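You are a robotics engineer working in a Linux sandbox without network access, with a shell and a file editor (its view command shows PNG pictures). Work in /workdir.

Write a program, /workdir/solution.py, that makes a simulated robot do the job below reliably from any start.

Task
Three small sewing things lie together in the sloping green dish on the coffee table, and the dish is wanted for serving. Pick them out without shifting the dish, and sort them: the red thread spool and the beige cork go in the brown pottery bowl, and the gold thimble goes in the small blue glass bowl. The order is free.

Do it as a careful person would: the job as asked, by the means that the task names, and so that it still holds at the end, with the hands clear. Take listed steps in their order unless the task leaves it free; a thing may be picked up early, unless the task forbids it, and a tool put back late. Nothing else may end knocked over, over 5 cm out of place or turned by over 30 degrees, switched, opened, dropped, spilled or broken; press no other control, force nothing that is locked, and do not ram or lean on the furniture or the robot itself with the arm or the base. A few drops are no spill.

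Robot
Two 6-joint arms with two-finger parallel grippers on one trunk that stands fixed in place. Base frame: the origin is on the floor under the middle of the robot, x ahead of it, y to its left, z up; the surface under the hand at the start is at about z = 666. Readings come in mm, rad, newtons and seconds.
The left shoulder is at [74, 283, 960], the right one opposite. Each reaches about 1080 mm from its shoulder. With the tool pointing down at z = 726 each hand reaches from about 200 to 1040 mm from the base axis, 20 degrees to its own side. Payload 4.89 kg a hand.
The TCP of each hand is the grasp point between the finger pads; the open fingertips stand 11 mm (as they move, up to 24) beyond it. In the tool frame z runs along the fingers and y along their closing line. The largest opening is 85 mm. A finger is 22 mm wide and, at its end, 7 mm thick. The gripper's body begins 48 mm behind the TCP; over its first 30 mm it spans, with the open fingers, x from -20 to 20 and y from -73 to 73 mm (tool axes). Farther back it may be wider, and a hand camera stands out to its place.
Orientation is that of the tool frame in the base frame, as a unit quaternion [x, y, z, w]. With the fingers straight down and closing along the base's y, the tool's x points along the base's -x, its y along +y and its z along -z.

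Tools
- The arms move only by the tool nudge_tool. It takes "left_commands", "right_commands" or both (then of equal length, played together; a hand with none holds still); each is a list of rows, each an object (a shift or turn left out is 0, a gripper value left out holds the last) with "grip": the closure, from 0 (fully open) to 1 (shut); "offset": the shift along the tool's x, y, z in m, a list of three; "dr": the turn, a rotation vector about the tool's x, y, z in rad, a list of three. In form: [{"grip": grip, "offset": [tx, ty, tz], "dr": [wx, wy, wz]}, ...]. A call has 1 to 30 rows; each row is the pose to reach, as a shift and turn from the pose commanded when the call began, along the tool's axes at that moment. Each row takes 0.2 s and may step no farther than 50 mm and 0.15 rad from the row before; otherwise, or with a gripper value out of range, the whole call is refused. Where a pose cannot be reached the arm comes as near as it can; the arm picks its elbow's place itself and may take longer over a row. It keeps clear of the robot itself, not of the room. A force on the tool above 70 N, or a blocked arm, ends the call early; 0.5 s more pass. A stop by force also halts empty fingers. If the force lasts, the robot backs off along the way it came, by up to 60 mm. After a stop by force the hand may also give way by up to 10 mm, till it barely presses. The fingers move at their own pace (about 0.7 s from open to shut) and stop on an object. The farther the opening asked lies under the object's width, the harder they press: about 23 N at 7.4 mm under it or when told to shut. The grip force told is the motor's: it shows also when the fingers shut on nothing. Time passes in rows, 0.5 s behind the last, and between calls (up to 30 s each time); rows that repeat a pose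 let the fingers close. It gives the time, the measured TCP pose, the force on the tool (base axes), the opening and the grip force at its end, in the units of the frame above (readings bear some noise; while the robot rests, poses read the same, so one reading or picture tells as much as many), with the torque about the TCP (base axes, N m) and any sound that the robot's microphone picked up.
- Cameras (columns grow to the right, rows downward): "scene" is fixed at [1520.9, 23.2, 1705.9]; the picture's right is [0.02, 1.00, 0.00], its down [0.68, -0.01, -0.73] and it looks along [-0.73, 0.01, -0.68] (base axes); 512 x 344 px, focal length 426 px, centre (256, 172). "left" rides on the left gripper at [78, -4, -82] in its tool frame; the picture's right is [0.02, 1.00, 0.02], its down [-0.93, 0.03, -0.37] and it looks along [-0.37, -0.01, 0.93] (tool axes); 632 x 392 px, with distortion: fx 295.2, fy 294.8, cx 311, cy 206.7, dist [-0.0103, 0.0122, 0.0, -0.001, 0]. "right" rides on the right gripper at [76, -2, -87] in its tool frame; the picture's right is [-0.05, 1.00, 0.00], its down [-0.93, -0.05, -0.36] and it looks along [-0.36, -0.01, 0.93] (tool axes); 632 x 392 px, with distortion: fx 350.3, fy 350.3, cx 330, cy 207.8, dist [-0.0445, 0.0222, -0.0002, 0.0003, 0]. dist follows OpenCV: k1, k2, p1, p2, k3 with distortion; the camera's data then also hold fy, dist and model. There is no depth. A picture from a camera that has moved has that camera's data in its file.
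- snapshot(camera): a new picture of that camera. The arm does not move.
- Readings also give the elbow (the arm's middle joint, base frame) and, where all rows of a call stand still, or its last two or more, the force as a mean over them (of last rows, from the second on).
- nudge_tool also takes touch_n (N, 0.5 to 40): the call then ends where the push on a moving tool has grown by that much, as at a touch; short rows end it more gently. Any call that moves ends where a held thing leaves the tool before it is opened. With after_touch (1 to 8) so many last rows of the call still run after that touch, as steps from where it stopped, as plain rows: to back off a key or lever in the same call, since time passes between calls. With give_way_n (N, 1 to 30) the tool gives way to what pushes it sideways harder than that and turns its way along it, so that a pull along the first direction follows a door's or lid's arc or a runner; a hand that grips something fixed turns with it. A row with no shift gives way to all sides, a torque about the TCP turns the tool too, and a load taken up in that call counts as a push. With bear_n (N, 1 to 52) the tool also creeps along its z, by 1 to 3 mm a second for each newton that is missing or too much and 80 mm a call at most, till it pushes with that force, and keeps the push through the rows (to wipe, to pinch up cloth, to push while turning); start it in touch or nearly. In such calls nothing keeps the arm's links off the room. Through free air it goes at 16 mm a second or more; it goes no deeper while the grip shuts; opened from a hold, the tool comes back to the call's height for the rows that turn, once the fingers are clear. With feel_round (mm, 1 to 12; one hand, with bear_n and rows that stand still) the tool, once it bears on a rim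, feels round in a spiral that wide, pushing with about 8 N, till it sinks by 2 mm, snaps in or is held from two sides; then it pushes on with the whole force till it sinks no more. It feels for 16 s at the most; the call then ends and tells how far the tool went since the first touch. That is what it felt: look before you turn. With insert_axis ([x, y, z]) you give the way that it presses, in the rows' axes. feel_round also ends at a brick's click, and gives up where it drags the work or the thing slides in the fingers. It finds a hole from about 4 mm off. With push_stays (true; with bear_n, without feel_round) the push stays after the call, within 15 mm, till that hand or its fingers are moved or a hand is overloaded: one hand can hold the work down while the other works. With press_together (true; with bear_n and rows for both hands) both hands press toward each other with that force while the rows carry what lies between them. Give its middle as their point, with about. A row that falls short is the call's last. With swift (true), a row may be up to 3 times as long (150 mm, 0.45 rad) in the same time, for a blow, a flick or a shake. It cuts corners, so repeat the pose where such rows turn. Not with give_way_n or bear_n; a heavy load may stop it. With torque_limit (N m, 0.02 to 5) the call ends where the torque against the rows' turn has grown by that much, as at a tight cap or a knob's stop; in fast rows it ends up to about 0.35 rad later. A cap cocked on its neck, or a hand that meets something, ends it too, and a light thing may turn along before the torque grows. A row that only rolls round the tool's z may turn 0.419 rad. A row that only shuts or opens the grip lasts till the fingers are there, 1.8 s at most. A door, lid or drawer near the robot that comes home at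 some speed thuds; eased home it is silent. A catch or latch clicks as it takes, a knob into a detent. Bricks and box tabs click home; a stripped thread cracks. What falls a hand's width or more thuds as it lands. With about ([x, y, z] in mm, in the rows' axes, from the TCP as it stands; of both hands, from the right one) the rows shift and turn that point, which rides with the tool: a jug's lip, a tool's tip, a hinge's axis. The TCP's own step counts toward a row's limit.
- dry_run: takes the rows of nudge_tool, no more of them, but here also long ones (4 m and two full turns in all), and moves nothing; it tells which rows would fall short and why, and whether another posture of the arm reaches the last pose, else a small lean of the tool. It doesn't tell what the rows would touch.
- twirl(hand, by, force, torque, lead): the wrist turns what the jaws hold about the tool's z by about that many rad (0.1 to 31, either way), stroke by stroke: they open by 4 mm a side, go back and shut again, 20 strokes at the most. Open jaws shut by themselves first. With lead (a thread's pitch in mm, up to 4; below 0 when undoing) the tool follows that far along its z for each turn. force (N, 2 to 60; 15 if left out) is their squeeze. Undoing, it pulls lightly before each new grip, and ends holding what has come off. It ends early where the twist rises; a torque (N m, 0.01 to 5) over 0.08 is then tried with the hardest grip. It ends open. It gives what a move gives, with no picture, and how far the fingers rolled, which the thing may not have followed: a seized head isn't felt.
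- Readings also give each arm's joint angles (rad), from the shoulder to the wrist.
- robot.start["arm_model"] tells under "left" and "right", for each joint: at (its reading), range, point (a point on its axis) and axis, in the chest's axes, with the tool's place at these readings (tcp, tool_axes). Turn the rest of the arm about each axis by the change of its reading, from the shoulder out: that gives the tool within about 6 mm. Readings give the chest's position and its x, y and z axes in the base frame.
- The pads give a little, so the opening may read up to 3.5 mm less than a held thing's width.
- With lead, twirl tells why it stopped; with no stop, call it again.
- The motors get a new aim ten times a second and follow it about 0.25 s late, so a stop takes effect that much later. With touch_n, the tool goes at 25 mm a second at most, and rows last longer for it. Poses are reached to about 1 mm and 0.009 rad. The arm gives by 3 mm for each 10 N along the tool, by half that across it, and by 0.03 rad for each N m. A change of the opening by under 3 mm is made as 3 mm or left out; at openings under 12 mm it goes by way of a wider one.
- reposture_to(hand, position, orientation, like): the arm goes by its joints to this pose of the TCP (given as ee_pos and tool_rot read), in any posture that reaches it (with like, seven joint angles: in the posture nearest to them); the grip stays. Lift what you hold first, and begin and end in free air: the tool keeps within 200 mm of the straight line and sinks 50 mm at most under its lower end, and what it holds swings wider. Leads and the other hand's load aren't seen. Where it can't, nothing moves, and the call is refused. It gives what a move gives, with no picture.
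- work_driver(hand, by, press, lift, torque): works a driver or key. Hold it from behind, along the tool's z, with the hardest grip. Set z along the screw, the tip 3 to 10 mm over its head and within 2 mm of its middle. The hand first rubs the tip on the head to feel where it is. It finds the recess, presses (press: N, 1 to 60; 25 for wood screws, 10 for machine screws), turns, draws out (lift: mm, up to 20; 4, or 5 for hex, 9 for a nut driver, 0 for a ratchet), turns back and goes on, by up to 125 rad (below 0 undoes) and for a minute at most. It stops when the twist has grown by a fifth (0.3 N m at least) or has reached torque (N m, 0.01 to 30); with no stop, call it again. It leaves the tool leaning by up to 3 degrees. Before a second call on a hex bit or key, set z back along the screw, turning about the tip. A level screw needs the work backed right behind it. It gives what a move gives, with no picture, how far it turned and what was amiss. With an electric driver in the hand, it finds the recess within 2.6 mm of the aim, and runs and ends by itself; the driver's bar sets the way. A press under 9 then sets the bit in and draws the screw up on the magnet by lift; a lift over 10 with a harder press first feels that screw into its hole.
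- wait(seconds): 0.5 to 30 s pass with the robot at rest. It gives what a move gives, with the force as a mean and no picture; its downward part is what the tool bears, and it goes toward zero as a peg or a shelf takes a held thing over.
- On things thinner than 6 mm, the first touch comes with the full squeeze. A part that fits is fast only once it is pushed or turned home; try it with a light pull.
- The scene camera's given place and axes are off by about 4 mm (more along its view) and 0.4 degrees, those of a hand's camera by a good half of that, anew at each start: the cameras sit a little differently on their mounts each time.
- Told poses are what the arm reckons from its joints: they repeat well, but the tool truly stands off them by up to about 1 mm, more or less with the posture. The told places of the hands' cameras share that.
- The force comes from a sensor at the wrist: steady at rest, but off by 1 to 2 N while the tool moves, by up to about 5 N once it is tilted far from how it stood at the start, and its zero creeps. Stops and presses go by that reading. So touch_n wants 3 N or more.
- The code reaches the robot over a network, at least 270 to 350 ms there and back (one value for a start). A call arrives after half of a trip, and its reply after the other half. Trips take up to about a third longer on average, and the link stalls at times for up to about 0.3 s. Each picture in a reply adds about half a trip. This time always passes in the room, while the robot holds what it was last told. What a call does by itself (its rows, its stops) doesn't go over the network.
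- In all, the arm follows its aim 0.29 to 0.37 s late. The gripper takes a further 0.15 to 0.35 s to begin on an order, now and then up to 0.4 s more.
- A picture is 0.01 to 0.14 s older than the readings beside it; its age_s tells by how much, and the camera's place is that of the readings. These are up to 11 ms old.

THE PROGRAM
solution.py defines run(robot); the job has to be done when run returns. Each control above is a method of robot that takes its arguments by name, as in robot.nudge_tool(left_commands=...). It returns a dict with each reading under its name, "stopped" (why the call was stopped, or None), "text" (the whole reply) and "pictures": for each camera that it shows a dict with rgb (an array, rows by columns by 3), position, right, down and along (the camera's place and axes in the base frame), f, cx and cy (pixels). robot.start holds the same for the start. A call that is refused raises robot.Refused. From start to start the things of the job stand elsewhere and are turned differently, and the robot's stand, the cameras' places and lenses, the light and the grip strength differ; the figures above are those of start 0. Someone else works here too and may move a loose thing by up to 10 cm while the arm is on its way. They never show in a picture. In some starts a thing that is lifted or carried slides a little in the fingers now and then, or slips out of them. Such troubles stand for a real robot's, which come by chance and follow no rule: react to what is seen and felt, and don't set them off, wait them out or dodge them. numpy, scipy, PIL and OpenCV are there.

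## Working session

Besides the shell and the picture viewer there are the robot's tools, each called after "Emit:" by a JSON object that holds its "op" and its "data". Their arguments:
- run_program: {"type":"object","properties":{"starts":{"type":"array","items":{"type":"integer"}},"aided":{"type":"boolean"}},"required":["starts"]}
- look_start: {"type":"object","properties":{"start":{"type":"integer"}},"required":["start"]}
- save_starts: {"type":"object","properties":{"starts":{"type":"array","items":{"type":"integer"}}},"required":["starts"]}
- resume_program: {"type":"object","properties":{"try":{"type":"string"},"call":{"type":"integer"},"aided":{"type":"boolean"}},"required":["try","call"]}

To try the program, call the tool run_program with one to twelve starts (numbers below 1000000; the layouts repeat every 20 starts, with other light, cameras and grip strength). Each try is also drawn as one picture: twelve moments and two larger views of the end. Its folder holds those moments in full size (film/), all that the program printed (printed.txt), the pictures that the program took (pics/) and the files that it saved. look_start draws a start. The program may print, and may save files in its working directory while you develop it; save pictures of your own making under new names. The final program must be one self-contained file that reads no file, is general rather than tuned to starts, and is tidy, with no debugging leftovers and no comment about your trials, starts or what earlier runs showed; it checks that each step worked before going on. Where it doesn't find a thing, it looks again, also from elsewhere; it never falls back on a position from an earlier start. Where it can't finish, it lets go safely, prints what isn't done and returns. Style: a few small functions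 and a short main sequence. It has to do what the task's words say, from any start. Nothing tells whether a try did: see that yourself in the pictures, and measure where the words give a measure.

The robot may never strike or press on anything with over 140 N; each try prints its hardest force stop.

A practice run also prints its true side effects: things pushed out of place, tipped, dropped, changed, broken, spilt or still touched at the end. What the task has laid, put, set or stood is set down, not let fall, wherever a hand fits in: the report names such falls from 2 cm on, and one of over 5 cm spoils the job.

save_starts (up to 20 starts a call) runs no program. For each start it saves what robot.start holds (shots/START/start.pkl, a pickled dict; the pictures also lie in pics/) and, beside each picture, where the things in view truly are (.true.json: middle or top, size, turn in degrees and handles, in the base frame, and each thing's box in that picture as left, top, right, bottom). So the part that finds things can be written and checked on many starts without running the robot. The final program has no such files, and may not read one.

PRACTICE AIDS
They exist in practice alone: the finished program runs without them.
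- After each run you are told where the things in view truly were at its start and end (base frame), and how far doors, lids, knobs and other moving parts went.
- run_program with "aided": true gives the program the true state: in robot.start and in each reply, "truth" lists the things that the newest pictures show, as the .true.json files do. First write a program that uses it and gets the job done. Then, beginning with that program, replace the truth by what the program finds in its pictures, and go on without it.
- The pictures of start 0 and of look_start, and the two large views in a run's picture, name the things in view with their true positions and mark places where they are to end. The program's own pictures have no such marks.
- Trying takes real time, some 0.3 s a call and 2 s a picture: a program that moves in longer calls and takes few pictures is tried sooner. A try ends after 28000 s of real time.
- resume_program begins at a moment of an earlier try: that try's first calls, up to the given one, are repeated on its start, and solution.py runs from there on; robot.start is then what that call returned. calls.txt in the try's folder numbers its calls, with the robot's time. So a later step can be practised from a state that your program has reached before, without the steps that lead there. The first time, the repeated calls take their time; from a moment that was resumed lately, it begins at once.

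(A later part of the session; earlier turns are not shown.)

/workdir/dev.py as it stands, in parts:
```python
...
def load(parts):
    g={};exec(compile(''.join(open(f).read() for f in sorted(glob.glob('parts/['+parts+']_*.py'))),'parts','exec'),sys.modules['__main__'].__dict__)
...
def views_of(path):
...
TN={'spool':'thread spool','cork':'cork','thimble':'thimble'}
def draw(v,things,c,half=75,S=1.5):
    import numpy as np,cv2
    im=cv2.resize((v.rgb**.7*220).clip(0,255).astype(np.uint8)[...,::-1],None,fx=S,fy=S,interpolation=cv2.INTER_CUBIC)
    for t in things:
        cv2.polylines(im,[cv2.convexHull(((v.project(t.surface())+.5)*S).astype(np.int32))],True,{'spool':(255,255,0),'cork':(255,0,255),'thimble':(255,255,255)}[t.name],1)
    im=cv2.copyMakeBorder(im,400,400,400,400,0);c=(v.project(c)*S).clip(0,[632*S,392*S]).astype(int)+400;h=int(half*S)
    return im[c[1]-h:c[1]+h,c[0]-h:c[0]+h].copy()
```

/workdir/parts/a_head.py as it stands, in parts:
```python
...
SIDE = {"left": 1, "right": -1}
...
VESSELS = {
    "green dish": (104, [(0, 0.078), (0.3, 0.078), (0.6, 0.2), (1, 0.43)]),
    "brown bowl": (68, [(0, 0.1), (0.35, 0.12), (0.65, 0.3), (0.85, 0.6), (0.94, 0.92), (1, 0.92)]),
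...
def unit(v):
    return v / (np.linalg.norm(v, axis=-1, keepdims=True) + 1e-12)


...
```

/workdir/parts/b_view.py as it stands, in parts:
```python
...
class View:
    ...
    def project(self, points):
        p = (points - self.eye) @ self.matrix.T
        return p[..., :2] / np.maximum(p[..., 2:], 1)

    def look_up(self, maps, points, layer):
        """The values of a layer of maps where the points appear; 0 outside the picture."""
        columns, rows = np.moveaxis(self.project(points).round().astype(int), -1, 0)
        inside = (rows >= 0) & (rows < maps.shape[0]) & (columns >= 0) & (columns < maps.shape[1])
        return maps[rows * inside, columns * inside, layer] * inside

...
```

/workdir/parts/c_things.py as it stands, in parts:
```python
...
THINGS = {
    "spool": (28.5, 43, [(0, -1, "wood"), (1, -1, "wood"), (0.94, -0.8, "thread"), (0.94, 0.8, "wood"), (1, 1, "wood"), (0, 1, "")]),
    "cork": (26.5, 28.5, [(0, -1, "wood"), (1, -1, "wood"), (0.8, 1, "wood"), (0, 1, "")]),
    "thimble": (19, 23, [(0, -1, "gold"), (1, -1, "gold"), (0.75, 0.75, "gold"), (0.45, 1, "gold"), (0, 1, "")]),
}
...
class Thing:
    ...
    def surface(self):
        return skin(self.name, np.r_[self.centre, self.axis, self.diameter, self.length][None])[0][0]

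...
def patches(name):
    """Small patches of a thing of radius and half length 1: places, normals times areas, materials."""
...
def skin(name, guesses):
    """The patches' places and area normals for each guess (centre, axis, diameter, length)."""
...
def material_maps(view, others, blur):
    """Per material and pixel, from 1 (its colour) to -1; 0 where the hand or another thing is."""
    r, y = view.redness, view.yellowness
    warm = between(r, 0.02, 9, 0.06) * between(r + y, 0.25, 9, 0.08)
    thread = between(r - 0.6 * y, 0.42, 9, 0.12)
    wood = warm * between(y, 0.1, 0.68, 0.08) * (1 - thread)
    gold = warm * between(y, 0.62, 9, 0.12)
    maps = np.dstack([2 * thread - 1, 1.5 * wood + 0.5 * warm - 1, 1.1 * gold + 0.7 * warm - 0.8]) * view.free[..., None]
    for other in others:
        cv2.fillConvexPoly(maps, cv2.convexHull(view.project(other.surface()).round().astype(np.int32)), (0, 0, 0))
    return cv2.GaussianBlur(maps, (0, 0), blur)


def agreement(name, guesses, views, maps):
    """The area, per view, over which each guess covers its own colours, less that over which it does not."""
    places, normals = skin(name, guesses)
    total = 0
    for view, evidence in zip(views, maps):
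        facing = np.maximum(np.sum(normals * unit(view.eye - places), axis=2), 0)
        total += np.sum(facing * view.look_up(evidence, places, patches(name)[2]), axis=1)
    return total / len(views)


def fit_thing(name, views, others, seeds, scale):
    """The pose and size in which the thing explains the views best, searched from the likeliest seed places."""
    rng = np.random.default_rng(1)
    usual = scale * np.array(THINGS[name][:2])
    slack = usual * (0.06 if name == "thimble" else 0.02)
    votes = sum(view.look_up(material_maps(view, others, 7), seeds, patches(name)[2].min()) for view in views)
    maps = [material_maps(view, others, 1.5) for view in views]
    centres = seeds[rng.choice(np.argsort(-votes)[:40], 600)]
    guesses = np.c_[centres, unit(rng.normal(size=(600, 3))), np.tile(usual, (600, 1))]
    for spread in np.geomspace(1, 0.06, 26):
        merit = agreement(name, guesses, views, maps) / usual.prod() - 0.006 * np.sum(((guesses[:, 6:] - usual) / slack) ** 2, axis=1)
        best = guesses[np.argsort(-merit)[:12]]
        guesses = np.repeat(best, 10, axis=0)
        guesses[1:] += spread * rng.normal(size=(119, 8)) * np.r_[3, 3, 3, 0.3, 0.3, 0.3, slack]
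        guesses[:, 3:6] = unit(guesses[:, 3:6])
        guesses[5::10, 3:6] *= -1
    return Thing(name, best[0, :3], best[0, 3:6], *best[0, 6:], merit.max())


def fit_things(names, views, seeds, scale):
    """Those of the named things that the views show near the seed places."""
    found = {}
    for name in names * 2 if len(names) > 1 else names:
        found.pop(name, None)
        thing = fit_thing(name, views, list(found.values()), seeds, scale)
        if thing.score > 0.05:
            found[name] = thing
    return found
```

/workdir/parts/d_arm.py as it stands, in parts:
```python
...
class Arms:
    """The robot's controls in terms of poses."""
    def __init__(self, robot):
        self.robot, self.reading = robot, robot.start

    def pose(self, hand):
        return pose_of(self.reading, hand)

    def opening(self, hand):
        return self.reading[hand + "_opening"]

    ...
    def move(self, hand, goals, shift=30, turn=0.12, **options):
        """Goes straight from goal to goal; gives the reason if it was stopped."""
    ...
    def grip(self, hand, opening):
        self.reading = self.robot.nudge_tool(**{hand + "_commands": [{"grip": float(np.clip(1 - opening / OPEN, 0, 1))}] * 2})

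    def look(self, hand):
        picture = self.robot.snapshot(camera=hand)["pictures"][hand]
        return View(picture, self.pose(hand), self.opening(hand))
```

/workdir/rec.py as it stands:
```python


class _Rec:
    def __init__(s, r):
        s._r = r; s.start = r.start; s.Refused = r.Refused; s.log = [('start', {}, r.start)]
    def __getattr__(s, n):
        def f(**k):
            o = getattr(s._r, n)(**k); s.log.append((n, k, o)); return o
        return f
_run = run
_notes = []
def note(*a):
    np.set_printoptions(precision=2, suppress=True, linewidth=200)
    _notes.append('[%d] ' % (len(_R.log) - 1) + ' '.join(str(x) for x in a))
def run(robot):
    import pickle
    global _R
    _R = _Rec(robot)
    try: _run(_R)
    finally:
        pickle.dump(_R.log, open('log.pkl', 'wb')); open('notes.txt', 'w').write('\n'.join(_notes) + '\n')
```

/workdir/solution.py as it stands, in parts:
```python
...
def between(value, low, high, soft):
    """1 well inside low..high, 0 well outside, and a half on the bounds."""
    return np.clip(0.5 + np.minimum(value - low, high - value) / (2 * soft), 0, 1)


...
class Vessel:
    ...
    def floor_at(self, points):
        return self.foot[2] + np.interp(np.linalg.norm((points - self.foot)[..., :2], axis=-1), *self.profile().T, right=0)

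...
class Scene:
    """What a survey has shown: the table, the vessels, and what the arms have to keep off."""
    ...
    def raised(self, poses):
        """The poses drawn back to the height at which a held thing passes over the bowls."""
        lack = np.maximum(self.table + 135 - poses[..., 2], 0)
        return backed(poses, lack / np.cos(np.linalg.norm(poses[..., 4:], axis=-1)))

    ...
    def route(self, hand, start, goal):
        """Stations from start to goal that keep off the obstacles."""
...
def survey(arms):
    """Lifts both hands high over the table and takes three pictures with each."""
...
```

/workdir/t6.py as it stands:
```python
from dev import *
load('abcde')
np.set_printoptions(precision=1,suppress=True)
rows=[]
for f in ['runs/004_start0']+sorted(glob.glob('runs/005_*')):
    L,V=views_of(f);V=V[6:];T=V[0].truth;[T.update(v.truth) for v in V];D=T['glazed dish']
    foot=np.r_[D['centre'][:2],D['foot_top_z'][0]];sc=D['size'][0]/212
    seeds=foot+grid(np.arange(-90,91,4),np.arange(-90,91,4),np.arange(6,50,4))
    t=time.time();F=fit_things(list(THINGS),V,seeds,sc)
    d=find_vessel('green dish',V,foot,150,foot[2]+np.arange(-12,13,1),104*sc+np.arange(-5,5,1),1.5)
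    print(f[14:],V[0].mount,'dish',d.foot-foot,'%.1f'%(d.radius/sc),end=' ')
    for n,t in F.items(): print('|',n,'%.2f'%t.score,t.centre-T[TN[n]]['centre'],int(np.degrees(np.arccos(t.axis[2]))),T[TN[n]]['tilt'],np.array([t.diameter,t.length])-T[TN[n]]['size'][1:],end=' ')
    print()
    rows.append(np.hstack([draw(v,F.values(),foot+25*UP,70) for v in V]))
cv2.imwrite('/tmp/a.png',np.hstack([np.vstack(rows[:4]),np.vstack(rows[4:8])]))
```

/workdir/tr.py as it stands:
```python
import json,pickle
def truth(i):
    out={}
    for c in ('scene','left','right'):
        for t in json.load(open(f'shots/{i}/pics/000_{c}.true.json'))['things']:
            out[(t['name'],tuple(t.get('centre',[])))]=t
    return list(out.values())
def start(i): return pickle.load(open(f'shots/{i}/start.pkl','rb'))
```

View /tmp/a.png

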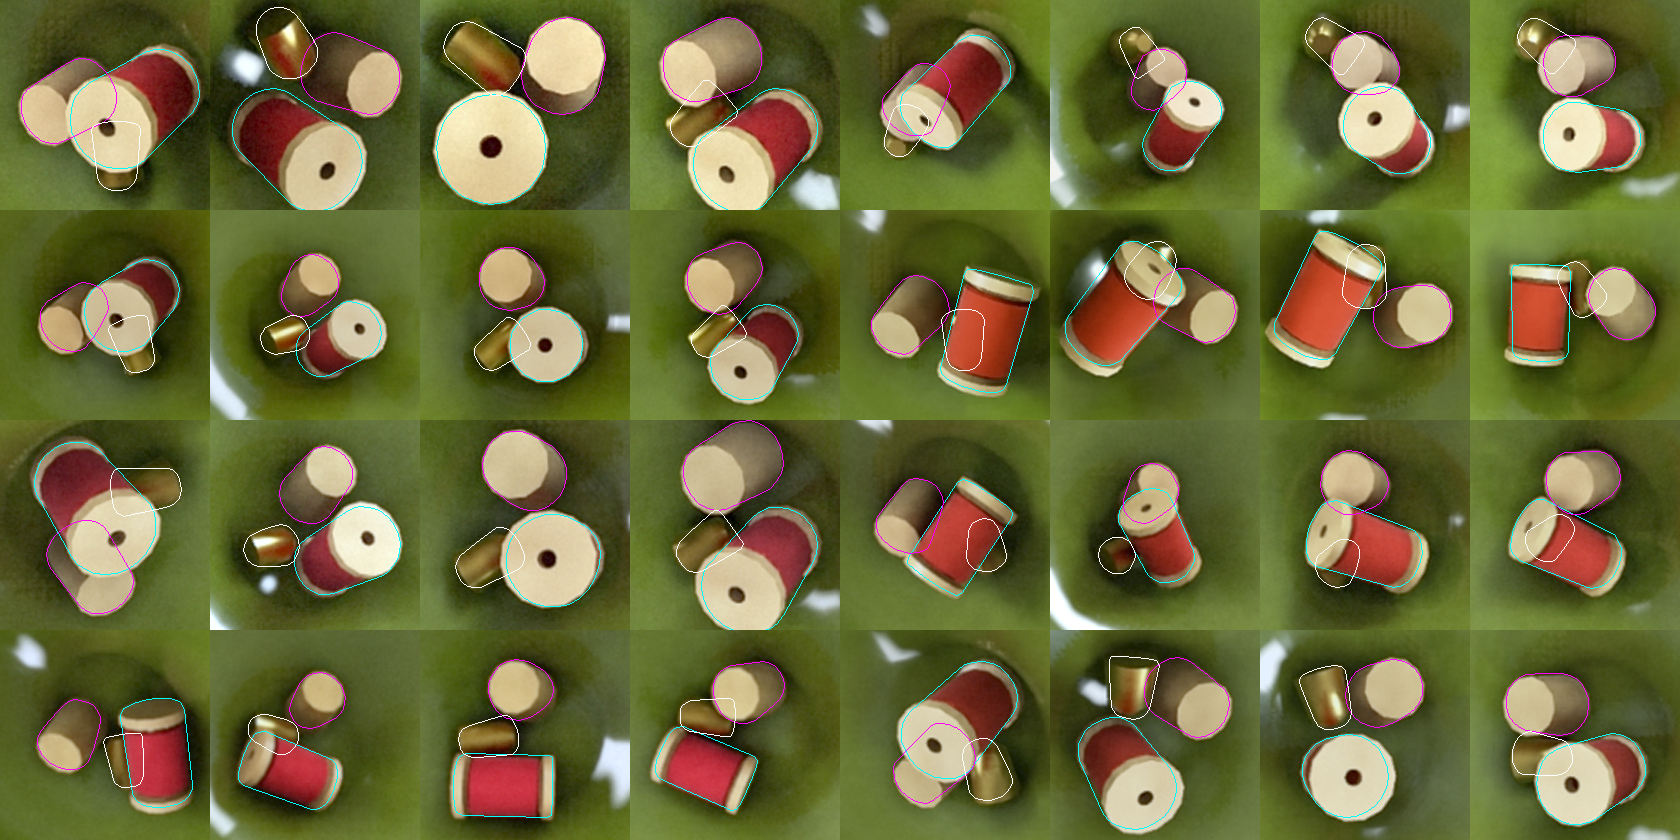

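```bash
cd /workdir; cat > t8.py <<'E'
from dev import *
load('abcde')
np.set_printoptions(precision=2,suppress=True,linewidth=200)
rows=[];plots=[]
for f in ['runs/004_start0']+sorted(glob.glob('runs/005_*')):
    L,V=views_of(f);V=V[6:];T=V[0].truth;[T.update(v.truth) for v in V];F={}
    for n in THINGS:
        t=T[TN[n]];az=np.radians(np.arange(0,360,3));ti=np.radians(t['tilt'])
        G=np.c_[np.tile(t['centre'],(120,1)),np.sin(ti)*np.cos(az),np.sin(ti)*np.sin(az),0*az+np.cos(ti),np.tile(t['size'][1:],(120,1))]
        s=agreement(n,G,V,[material_maps(v,F.values(),1.5) for v in V]);g=G[s.argmax()];F[n]=Thing(n,g[:3],g[3:6],g[6],g[7],1)
    print(f[14:],'az',s.argmax()*3,'yaw',t['yaw'],end=' ')
    P=np.full((400,420,3),255,np.uint8);cv2.line(P,(100,0),(100,400),(0,0,0));cv2.line(P,(0,320),(420,320),(0,0,0));cv2.line(P,(200,0),(200,400),(200,200,200));cv2.line(P,(0,160),(420,160),(200,200,200))
    for v in V:
        lab=np.zeros(v.free.shape,np.uint8);c=v.project(F['thimble'].centre).astype(int);cv2.circle(lab,tuple(c),90,4,-1)
        for k,n in sorted(enumerate(F),key=lambda a:-np.linalg.norm(F[a[1]].centre-v.eye)): cv2.fillConvexPoly(lab,cv2.convexHull(v.project(F[n].surface()).round().astype(np.int32)),k+1)
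        for k,col in((4,(0,160,0)),(1,(0,0,255)),(2,(255,0,0)),(3,(0,190,255))):
            m=cv2.erode((lab==k).astype(np.uint8),np.ones((5,5)))>0;st=max(1,m.sum()//(2500 if k==4 else 700))
            P[(320-160*v.yellowness[m][::st]).astype(int).clip(0,399),(100+200*v.redness[m][::st]).astype(int).clip(0,419)]=col
            if k==4: print(np.array([np.median(v.redness[m]),np.median(v.yellowness[m])]),np.median(v.raw[50:-50,50:-50]/(v.rgb[50:-50,50:-50]+1e-3),axis=(0,1)).astype(int),end=' ')
    print();plots.append(P)
    rows.append(np.hstack([draw(v,[F['thimble']],F['thimble'].centre,35,3) for v in V[1:3]]))
cv2.imwrite('/tmp/a.png',np.vstack([np.hstack(plots[:4]),np.hstack(rows[:4]),np.hstack(plots[4:]),np.hstack(rows[4:8])]))
E
python3 t8.py
```

```text
0 az 345 yaw 58.0 [-0.21  1.1 ] [164 161 166] [-0.19  0.91] [168 166 172] [-0.25  0.95] [141 135 135] [-0.24  1.  ] [153 147 149] 
1 az 282 yaw -174.0 [-0.2   1.45] [215 207 177] [-0.19  1.05] [228 221 191] [-0.2   1.29] [199 191 161] [-0.22  1.17] [212 203 172] 
12 az 165 yaw 95.0 [-0.19  1.06] [235 216 183] [-0.19  1.02] [210 187 153] [-0.19  0.9 ] [231 211 177] [-0.19  0.98] [237 218 185] 
13 az 243 yaw 151.0 [-0.19  1.19] [212 178 149] [-0.16  0.94] [208 177 157] [-0.18  1.11] [185 155 130] [-0.19  1.04] [197 165 138] 
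16 az 189 yaw 87.0 [-0.25  1.22] [215 211 212] [-0.23  1.02] [220 220 224] [-0.26  1.19] [214 208 206] [-0.27  1.23] [216 209 207] 
19 az 240 yaw 151.0 [-0.23  1.33] [225 212 216] [-0.2   1.07] [221 210 214] [-0.24  1.31] [226 212 212] [-0.25  1.2 ] [225 209 209] 
3 az 267 yaw -157.0 [-0.19  1.03] [208 188 175] [-0.18  0.86] [197 178 168] [-0.2   1.04] [189 167 153] [-0.21  1.02] [185 164 150] 
5 az 309 yaw -122.0 [-0.19  1.04] [234 219 195] [-0.16  0.92] [231 217 193] [-0.19  0.83] [237 222 195] [-0.21  1.01] [224 208 182] 
```

View /tmp/a.png

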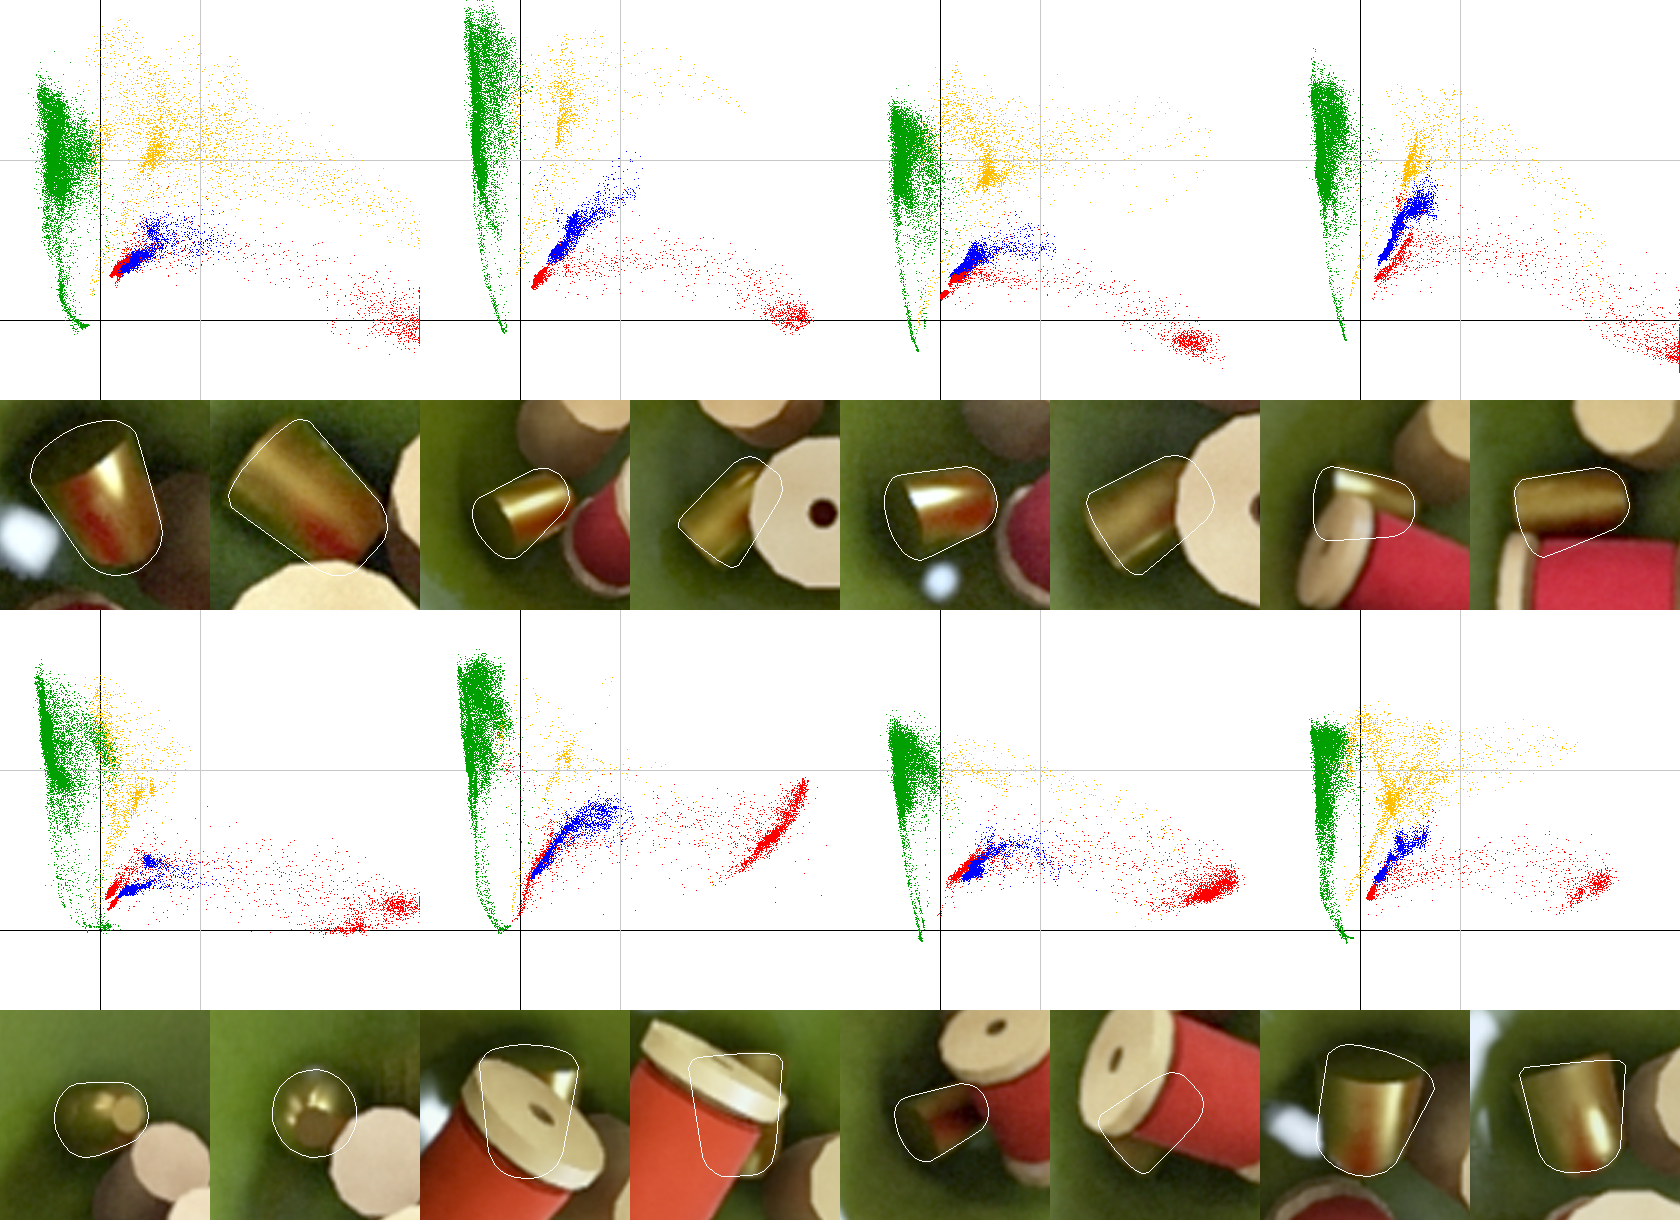

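```bash
cd /workdir; python3 - <<'E'
s=open('parts/c_things.py').read()
a=s.index('    warm = between');b=s.index('    for other in others')
s=s[:a]+'''    warm = between(r, -0.06, 9, 0.07) * between(r + y, 0.16, 9, 0.1)
    thread = between(r, 0.75, 9, 0.15)
    golden = between(y - np.minimum(r, 0.35), 0.52, 9, 0.1)
    wood = warm * (1 - thread) * (2 - 1.5 * golden)
    gold = warm * (0.6 + 1.2 * golden)
    maps = np.dstack([2 * thread - 1, wood - 1, gold - 0.8]) * view.free[..., None]
'''+s[b:]
a=s.index('def fit_thing(');b=s.index('def fit_things')
s=s[:a]+'''def fit_thing(name, views, others, seeds, scene):
    """The pose and size in which the thing, resting on its floor, explains the views best."""
    def merit(guesses):
        places, normals = skin(name, guesses)
        hover = (places[:, ::2, 2] - scene.floor_at(places[:, ::2])).min(1)
        height = guesses[:, 2] - scene.floor_at(guesses[:, :3]) - hover
        odd_size = np.sum(((guesses[:, 6:] - usual) / slack) ** 2, axis=1)
        seen = agreement(places, normals, patches(name)[2], views, maps) / usual.prod()
        return seen - 0.008 * odd_size - 0.04 * np.log1p((hover / 3) ** 2) - 0.12 * (height / usual[1] - 0.4)

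    rng = np.random.default_rng(1)
    usual = scene.scale * np.array(THINGS[name][:2])
    slack = usual * (0.06 if name == "thimble" else 0.02)
    votes = sum(view.look_up(material_maps(view, others, 7), seeds, patches(name)[2].min()) for view in views)
    maps = [material_maps(view, others, 1.5) for view in views]
    guesses = np.c_[seeds[rng.choice(np.argsort(-votes)[:40], 400)], unit(rng.normal(size=(400, 3))), np.tile(usual, (400, 1))]
    best = guesses[np.argsort(-merit(guesses))]
    for count, spread, flip in ((12, 1, False), (4, 0.5, True), (1, 0.25, True), (1, 0.1, False)):
        best = np.vstack([best[:count]] + flip * [best[:count] * [1, 1, 1, -1, -1, -1, 1, 1]])
        for _ in range(7):
            steps = rng.normal(size=(120 // len(best), len(best), 8)) * np.r_[2.5, 2.5, 2.5, 0.3, 0.3, 0.3, slack]
            steps *= np.linspace(0, 1.5 * spread, len(steps))[:, None, None]
            merits = merit((best + steps).reshape(-1, 8)).reshape(steps.shape[:2])
            best = best + steps[merits.argmax(0), range(len(best))]
            best[:, 3:6] = unit(best[:, 3:6])
        best = best[np.argsort(-merits.max(0))]
    return Thing(name, best[0, :3], best[0, 3:6], *best[0, 6:], merits.max())


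'''+s[b:]
s=s.replace("seeds, scale)","seeds, scene)").replace("def agreement(name, guesses, views, maps)","def agreement(places, normals, materials, views, maps)").replace("    places, normals = skin(name, guesses)\n    total","    total").replace("places, patches(name)[2]), axis","places, materials), axis")
s=s.replace('(0.75, 0.75, "gold"), (0.45, 1, "gold")','(0.78, 0.7, "gold"), (0.45, 1, "gold")').replace('(0.8, 1, "wood")','(0.78, 1, "wood")')
open('parts/c_things.py','w').write(s)
s=open('parts/a_head.py').read()
s=s.replace("(104, [(0, 0.078), (0.3, 0.078), (0.6, 0.2), (1, 0.43)])","(105, [(0, 0.076), (0.29, 0.076), (0.4, 0.16), (1, 0.414)])")
open('parts/a_head.py','w').write(s)
s=open('t6.py').read()
s=s.replace("    t=time.time();F=fit_things(list(THINGS),V,seeds,sc)\n","").replace("    print(f[14:],V[0].mount,","    d.scale=d.radius/105;t=time.time();F=fit_things(list(THINGS),V,seeds,d)\n    print(f[14:],int(time.time()-t),")
open('t6.py','w').write(s)
s=open('parts/d_arm.py').read()
s=s.replace("robot, robot.start\n","robot, robot.start\n        self.mount = {hand: np.zeros(3) for hand in SIDE}\n").replace("self.pose(hand), self.opening(hand))","self.pose(hand), self.opening(hand), self.mount[hand])")
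open('parts/d_arm.py','w').write(s)
E
python3 t6.py
cat > /tmp/z_probe.py <<'E'
def run(robot):
    arms = Arms(robot)
    T = {t['name']: t for t in robot.start['truth']}
    scene = Scene(survey(arms))
    hand = 'left'
    arms.grip(hand, 0)
    note(arms.reading['left_opening'], arms.reading['left_grasp_force'])
    for n, rs, hs, lean in (('glazed dish', (45, 60, 80), (20, 28, 36), 0.2), ('porridge bowl', (0, 12, 22, 32, 42), (6, 6, 9, 15, 25), 0), ('tea light bowl', (0, 7, 14), (11, 14, 20), 0)):
        z0 = T[n]['foot_top_z'][0]
        for k, (r, h) in enumerate(zip(rs, hs)):
            p = np.r_[T[n]['centre'][0], T[n]['centre'][1] + r + 24 * lean, z0 + 24 + h + 14, 0, 0, lean]
            arms.move(hand, scene.route(hand, arms.pose(hand), p) if k == 0 else [p], touch_n=6) if k else arms.move(hand, scene.route(hand, arms.pose(hand), p))
            f0 = np.array(arms.reading['left_wrist_force'])
            st = arms.move(hand, [p - [0, 0, 22, 0, 0, 0]], shift=1, touch_n=3)
            q = arms.pose(hand)
            note(n, T[n]['size'], 'r', r, 'tcp-24 over table', round(q[2] - 24 - z0, 1), (q - p)[:2], np.array(arms.reading['left_wrist_force']) - f0, st)
            arms.move(hand, [p])
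    arms.move(hand, [scene.raised(p)])
    note(arms.reading['text'][-400:])
E
cat parts/[abde]_*.py /tmp/z_probe.py rec.py > solution.py
```

```text
0 5 dish [-1.5  1.5  0. ] 105.9 | spool 0.52 [0.1 1.4 0.5] 2 0 [0.  0.5] | cork 0.71 [-0.5  0.8 -0. ] 1 0 [0.3 0.2] | thimble 0.43 [-0.4  0.7  0.4] 95 96 [0.  0.7] 
1 5 dish [-1.5  0.   1. ] 104.0 | spool 0.47 [-0.7 -0.2  2.2] 177 0 [-0.4 -0.1] | cork 0.69 [-0.5 -0.3  1.1] 2 0 [-0.1 -0.3] | thimble 0.48 [-1.6  3.1  2.3] 92 96 [ 1.3 -0.4] 
12 5 dish [0. 0. 1.] 104.0 | spool 0.44 [ 0.6 -0.9  0.6] 177 0 [ 0.2 -0.8] | cork 0.71 [-0.1 -0.5  1.5] 3 0 [0.3 0.2] | thimble 0.44 [-0. -0.  1.] 95 96 [-0.1  2.3] 
13 5 dish [0. 0. 0.] 105.1 | spool 0.69 [ 0.7 -0.3 -1.6] 102 77 [0.3 0. ] | cork 0.70 [ 0.8 -0.8  1. ] 2 0 [0.6 0.2] | thimble 0.49 [ 0.6 -1.1  1.4] 92 96 [-0.5  0.1] 
16 5 dish [0. 0. 1.] 105.0 | spool 0.49 [ 0.5 -0.   0.4] 10 16 [0.3 0.3] | cork 0.56 [ 1.3 -0.4  0.4] 4 0 [0.3 0.1] | thimble 0.47 [-21.3 -24.1 -15. ] 87 28 [-0.1  1.7] 
19 5 dish [0. 0. 0.] 105.0 | spool 0.52 [ 2.3  0.4 -1.2] 114 66 [ 0.4 -0.3] | cork 0.71 [ 1.1 -0.3  1.3] 2 0 [0.5 0.8] | thimble 0.15 [ 1.2 -2.1  1.5] 91 96 [-0.8 -0.7] 
3 5 dish [-1.5  0.   0. ] 105.0 | spool 0.50 [ 1.4  0.6 -3.3] 119 50 [0.1 0.8] | cork 0.61 [-0.1 -0.3  1.6] 3 0 [0.3 0.2] | thimble 0.19 [-0.6 -0.3  1.6] 93 96 [1.1 0.9] 
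5 5 dish [ 0.  0. -1.] 105.9 | spool 0.43 [ 0.   0.8 -0.5] 176 0 [0.7 0. ] | cork 0.60 [0.1 0.2 0.4] 1 0 [0.4 0.3] | thimble 0.48 [ 1.1  0.1 -0.6] 91 97 [-1.6  2.8] 
```

Emit:
{"op": "run_program", "data": {"starts": [12], "aided": true}}

```text
start 12: the program ran to its end; ended at 124 s after 48 calls; force stops 0; side effects: none; picture: runs/006_start12/film.png
truly, at the start (base frame, mm): thread spool middle [484.0, -152.0, 672.0], turned -2.0 degrees; porridge bowl middle [498.0, 186.0, 673.0], turned 180.0 degrees; cork middle [470.0, -183.0, 665.0], turned -59.0 degrees; thimble middle [503.0, -173.0, 658.0], turned 95.0 degrees; tea light bowl middle [706.0, 52.0, 669.0], turned -170.0 degrees; table lamp middle [520.0, -384.0, 864.0], turned -1.0 degrees; glazed dish middle [484.0, -169.0, 666.0], turned -1.0 degrees; pebble middle [619.0, -107.0, 655.0], turned -11.0 degrees
truly, at the end (base frame, mm): thread spool middle [484.0, -152.0, 672.0], turned -2.0 degrees; porridge bowl middle [498.0, 186.0, 673.0], turned 180.0 degrees; cork middle [470.0, -183.0, 665.0], turned -59.0 degrees; thimble middle [503.0, -175.0, 658.0], turned 167.0 degrees; tea light bowl middle [706.0, 52.0, 669.0], turned -170.0 degrees; pebble middle [619.0, -107.0, 655.0], turned -11.0 degrees; pebble middle [716.0, -156.0, 655.0], turned 110.0 degrees; glazed dish middle [484.0, -169.0, 666.0], turned -1.0 degrees; candlestick middle [767.0, -269.0, 734.0], turned 43.0 degrees; table lamp switch middle [474.0, -291.0, 712.0], turned to -0.0 degrees (shut 0.0, open 20.0)
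truly, parts that move: table lamp switch turns from 0 (shut) to 20 (open) degrees: -0 at the start, -0 to -0 on the way, -0 at the end
```

```bash
cd /workdir; cat runs/006*/notes.txt
```

```text
[13] 0.0 23.2
[16] glazed dish [219.0, 208.0, 48.0] r 45 tcp-24 over table 22.1 [ 0.1 -0.9] [ 0.2 -1.   0.5] stopped in row 16 (left hand): the force on the tool changed by as much as was asked; the commanded pose now lies on the row's line, as far along as the tool got
[19] glazed dish [219.0, 208.0, 48.0] r 60 tcp-24 over table 30.4 [ 0.3 -0.5] [-0.4 -0.6  1.2] stopped in row 16 (left hand): the force on the tool changed by as much as was asked; the commanded pose now lies on the row's line, as far along as the tool got
[22] glazed dish [219.0, 208.0, 48.0] r 80 tcp-24 over table 40.5 [-0.3 -0.3] [ 0.1 -1.1  1.1] stopped in row 13 (left hand): the force on the tool changed by as much as was asked; the commanded pose now lies on the row's line, as far along as the tool got
[25] porridge bowl [135.0, 135.0, 62.0] r 0 tcp-24 over table 6.3 [-0.1  0.1] [ 0.2 -0.3 -0.2] stopped in row 16 (left hand): the force on the tool changed by as much as was asked; the commanded pose now lies on the row's line, as far along as the tool got
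[28] porridge bowl [135.0, 135.0, 62.0] r 12 tcp-24 over table 6.3 [-0.1 -0.3] [0.6 0.3 0.4] stopped in row 16 (left hand): the force on the tool changed by as much as was asked; the commanded pose now lies on the row's line, as far along as the tool got
[31] porridge bowl [135.0, 135.0, 62.0] r 22 tcp-24 over table 6.3 [-0.1  0.5] [-1.   0.3  3.1] stopped in row 20 (left hand): the force on the tool changed by as much as was asked; the commanded pose now lies on the row's line, as far along as the tool got
[34] porridge bowl [135.0, 135.0, 62.0] r 32 tcp-24 over table 16.7 [-0.6 -0.1] [0.1 0.6 0.2] stopped in row 15 (left hand): the force on the tool changed by as much as was asked; the commanded pose now lies on the row's line, as far along as the tool got
[37] porridge bowl [135.0, 135.0, 62.0] r 42 tcp-24 over table 23.9 [-0.1 -0.7] [-0.5  0.3  0.9] stopped in row 18 (left hand): the force on the tool changed by as much as was asked; the commanded pose now lies on the row's line, as far along as the tool got
[40] tea light bowl [87.0, 83.0, 55.0] r 0 tcp-24 over table 7.4 [ 0.3 -0.7] [-0.2 -0.3 -0.1] stopped in row 23 (left hand): the force on the tool changed by as much as was asked; the commanded pose now lies on the row's line, as far along as the tool got
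[43] tea light bowl [87.0, 83.0, 55.0] r 7 tcp-24 over table 7.5 [0.1 0.5] [-0.2 -0.1  0.4] stopped in row 22 (left hand): the force on the tool changed by as much as was asked; the commanded pose now lies on the row's line, as far along as the tool got
[46] tea light bowl [87.0, 83.0, 55.0] r 14 tcp-24 over table 13.0 [ 0.3 -0.1] [-0.1  0.6  0.7] None
[48] 08, 0.003, 0.002]
right_wrist_force: [0.2, -0.2, -0.6]
right_torque: [0.03, 0.03, 0.03]
right_opening: 85.2
right_grasp_force: 0.1
right_joint angles: [0.075, 0.363, 0.0, 0.745, 1.107, 1.564, -1.494]
right_elbow: [209.9, -402.0, 1357.0]
left joints allow a turn about the tool's z of: [3.316, -2.618]
chest position: [-0.1, -0.1, 960.0]
chest axes: [[1.0, 0.0, 0.0], [0.0, 1.0, 0.0], [0.0, 0.0, 1.0]]
```

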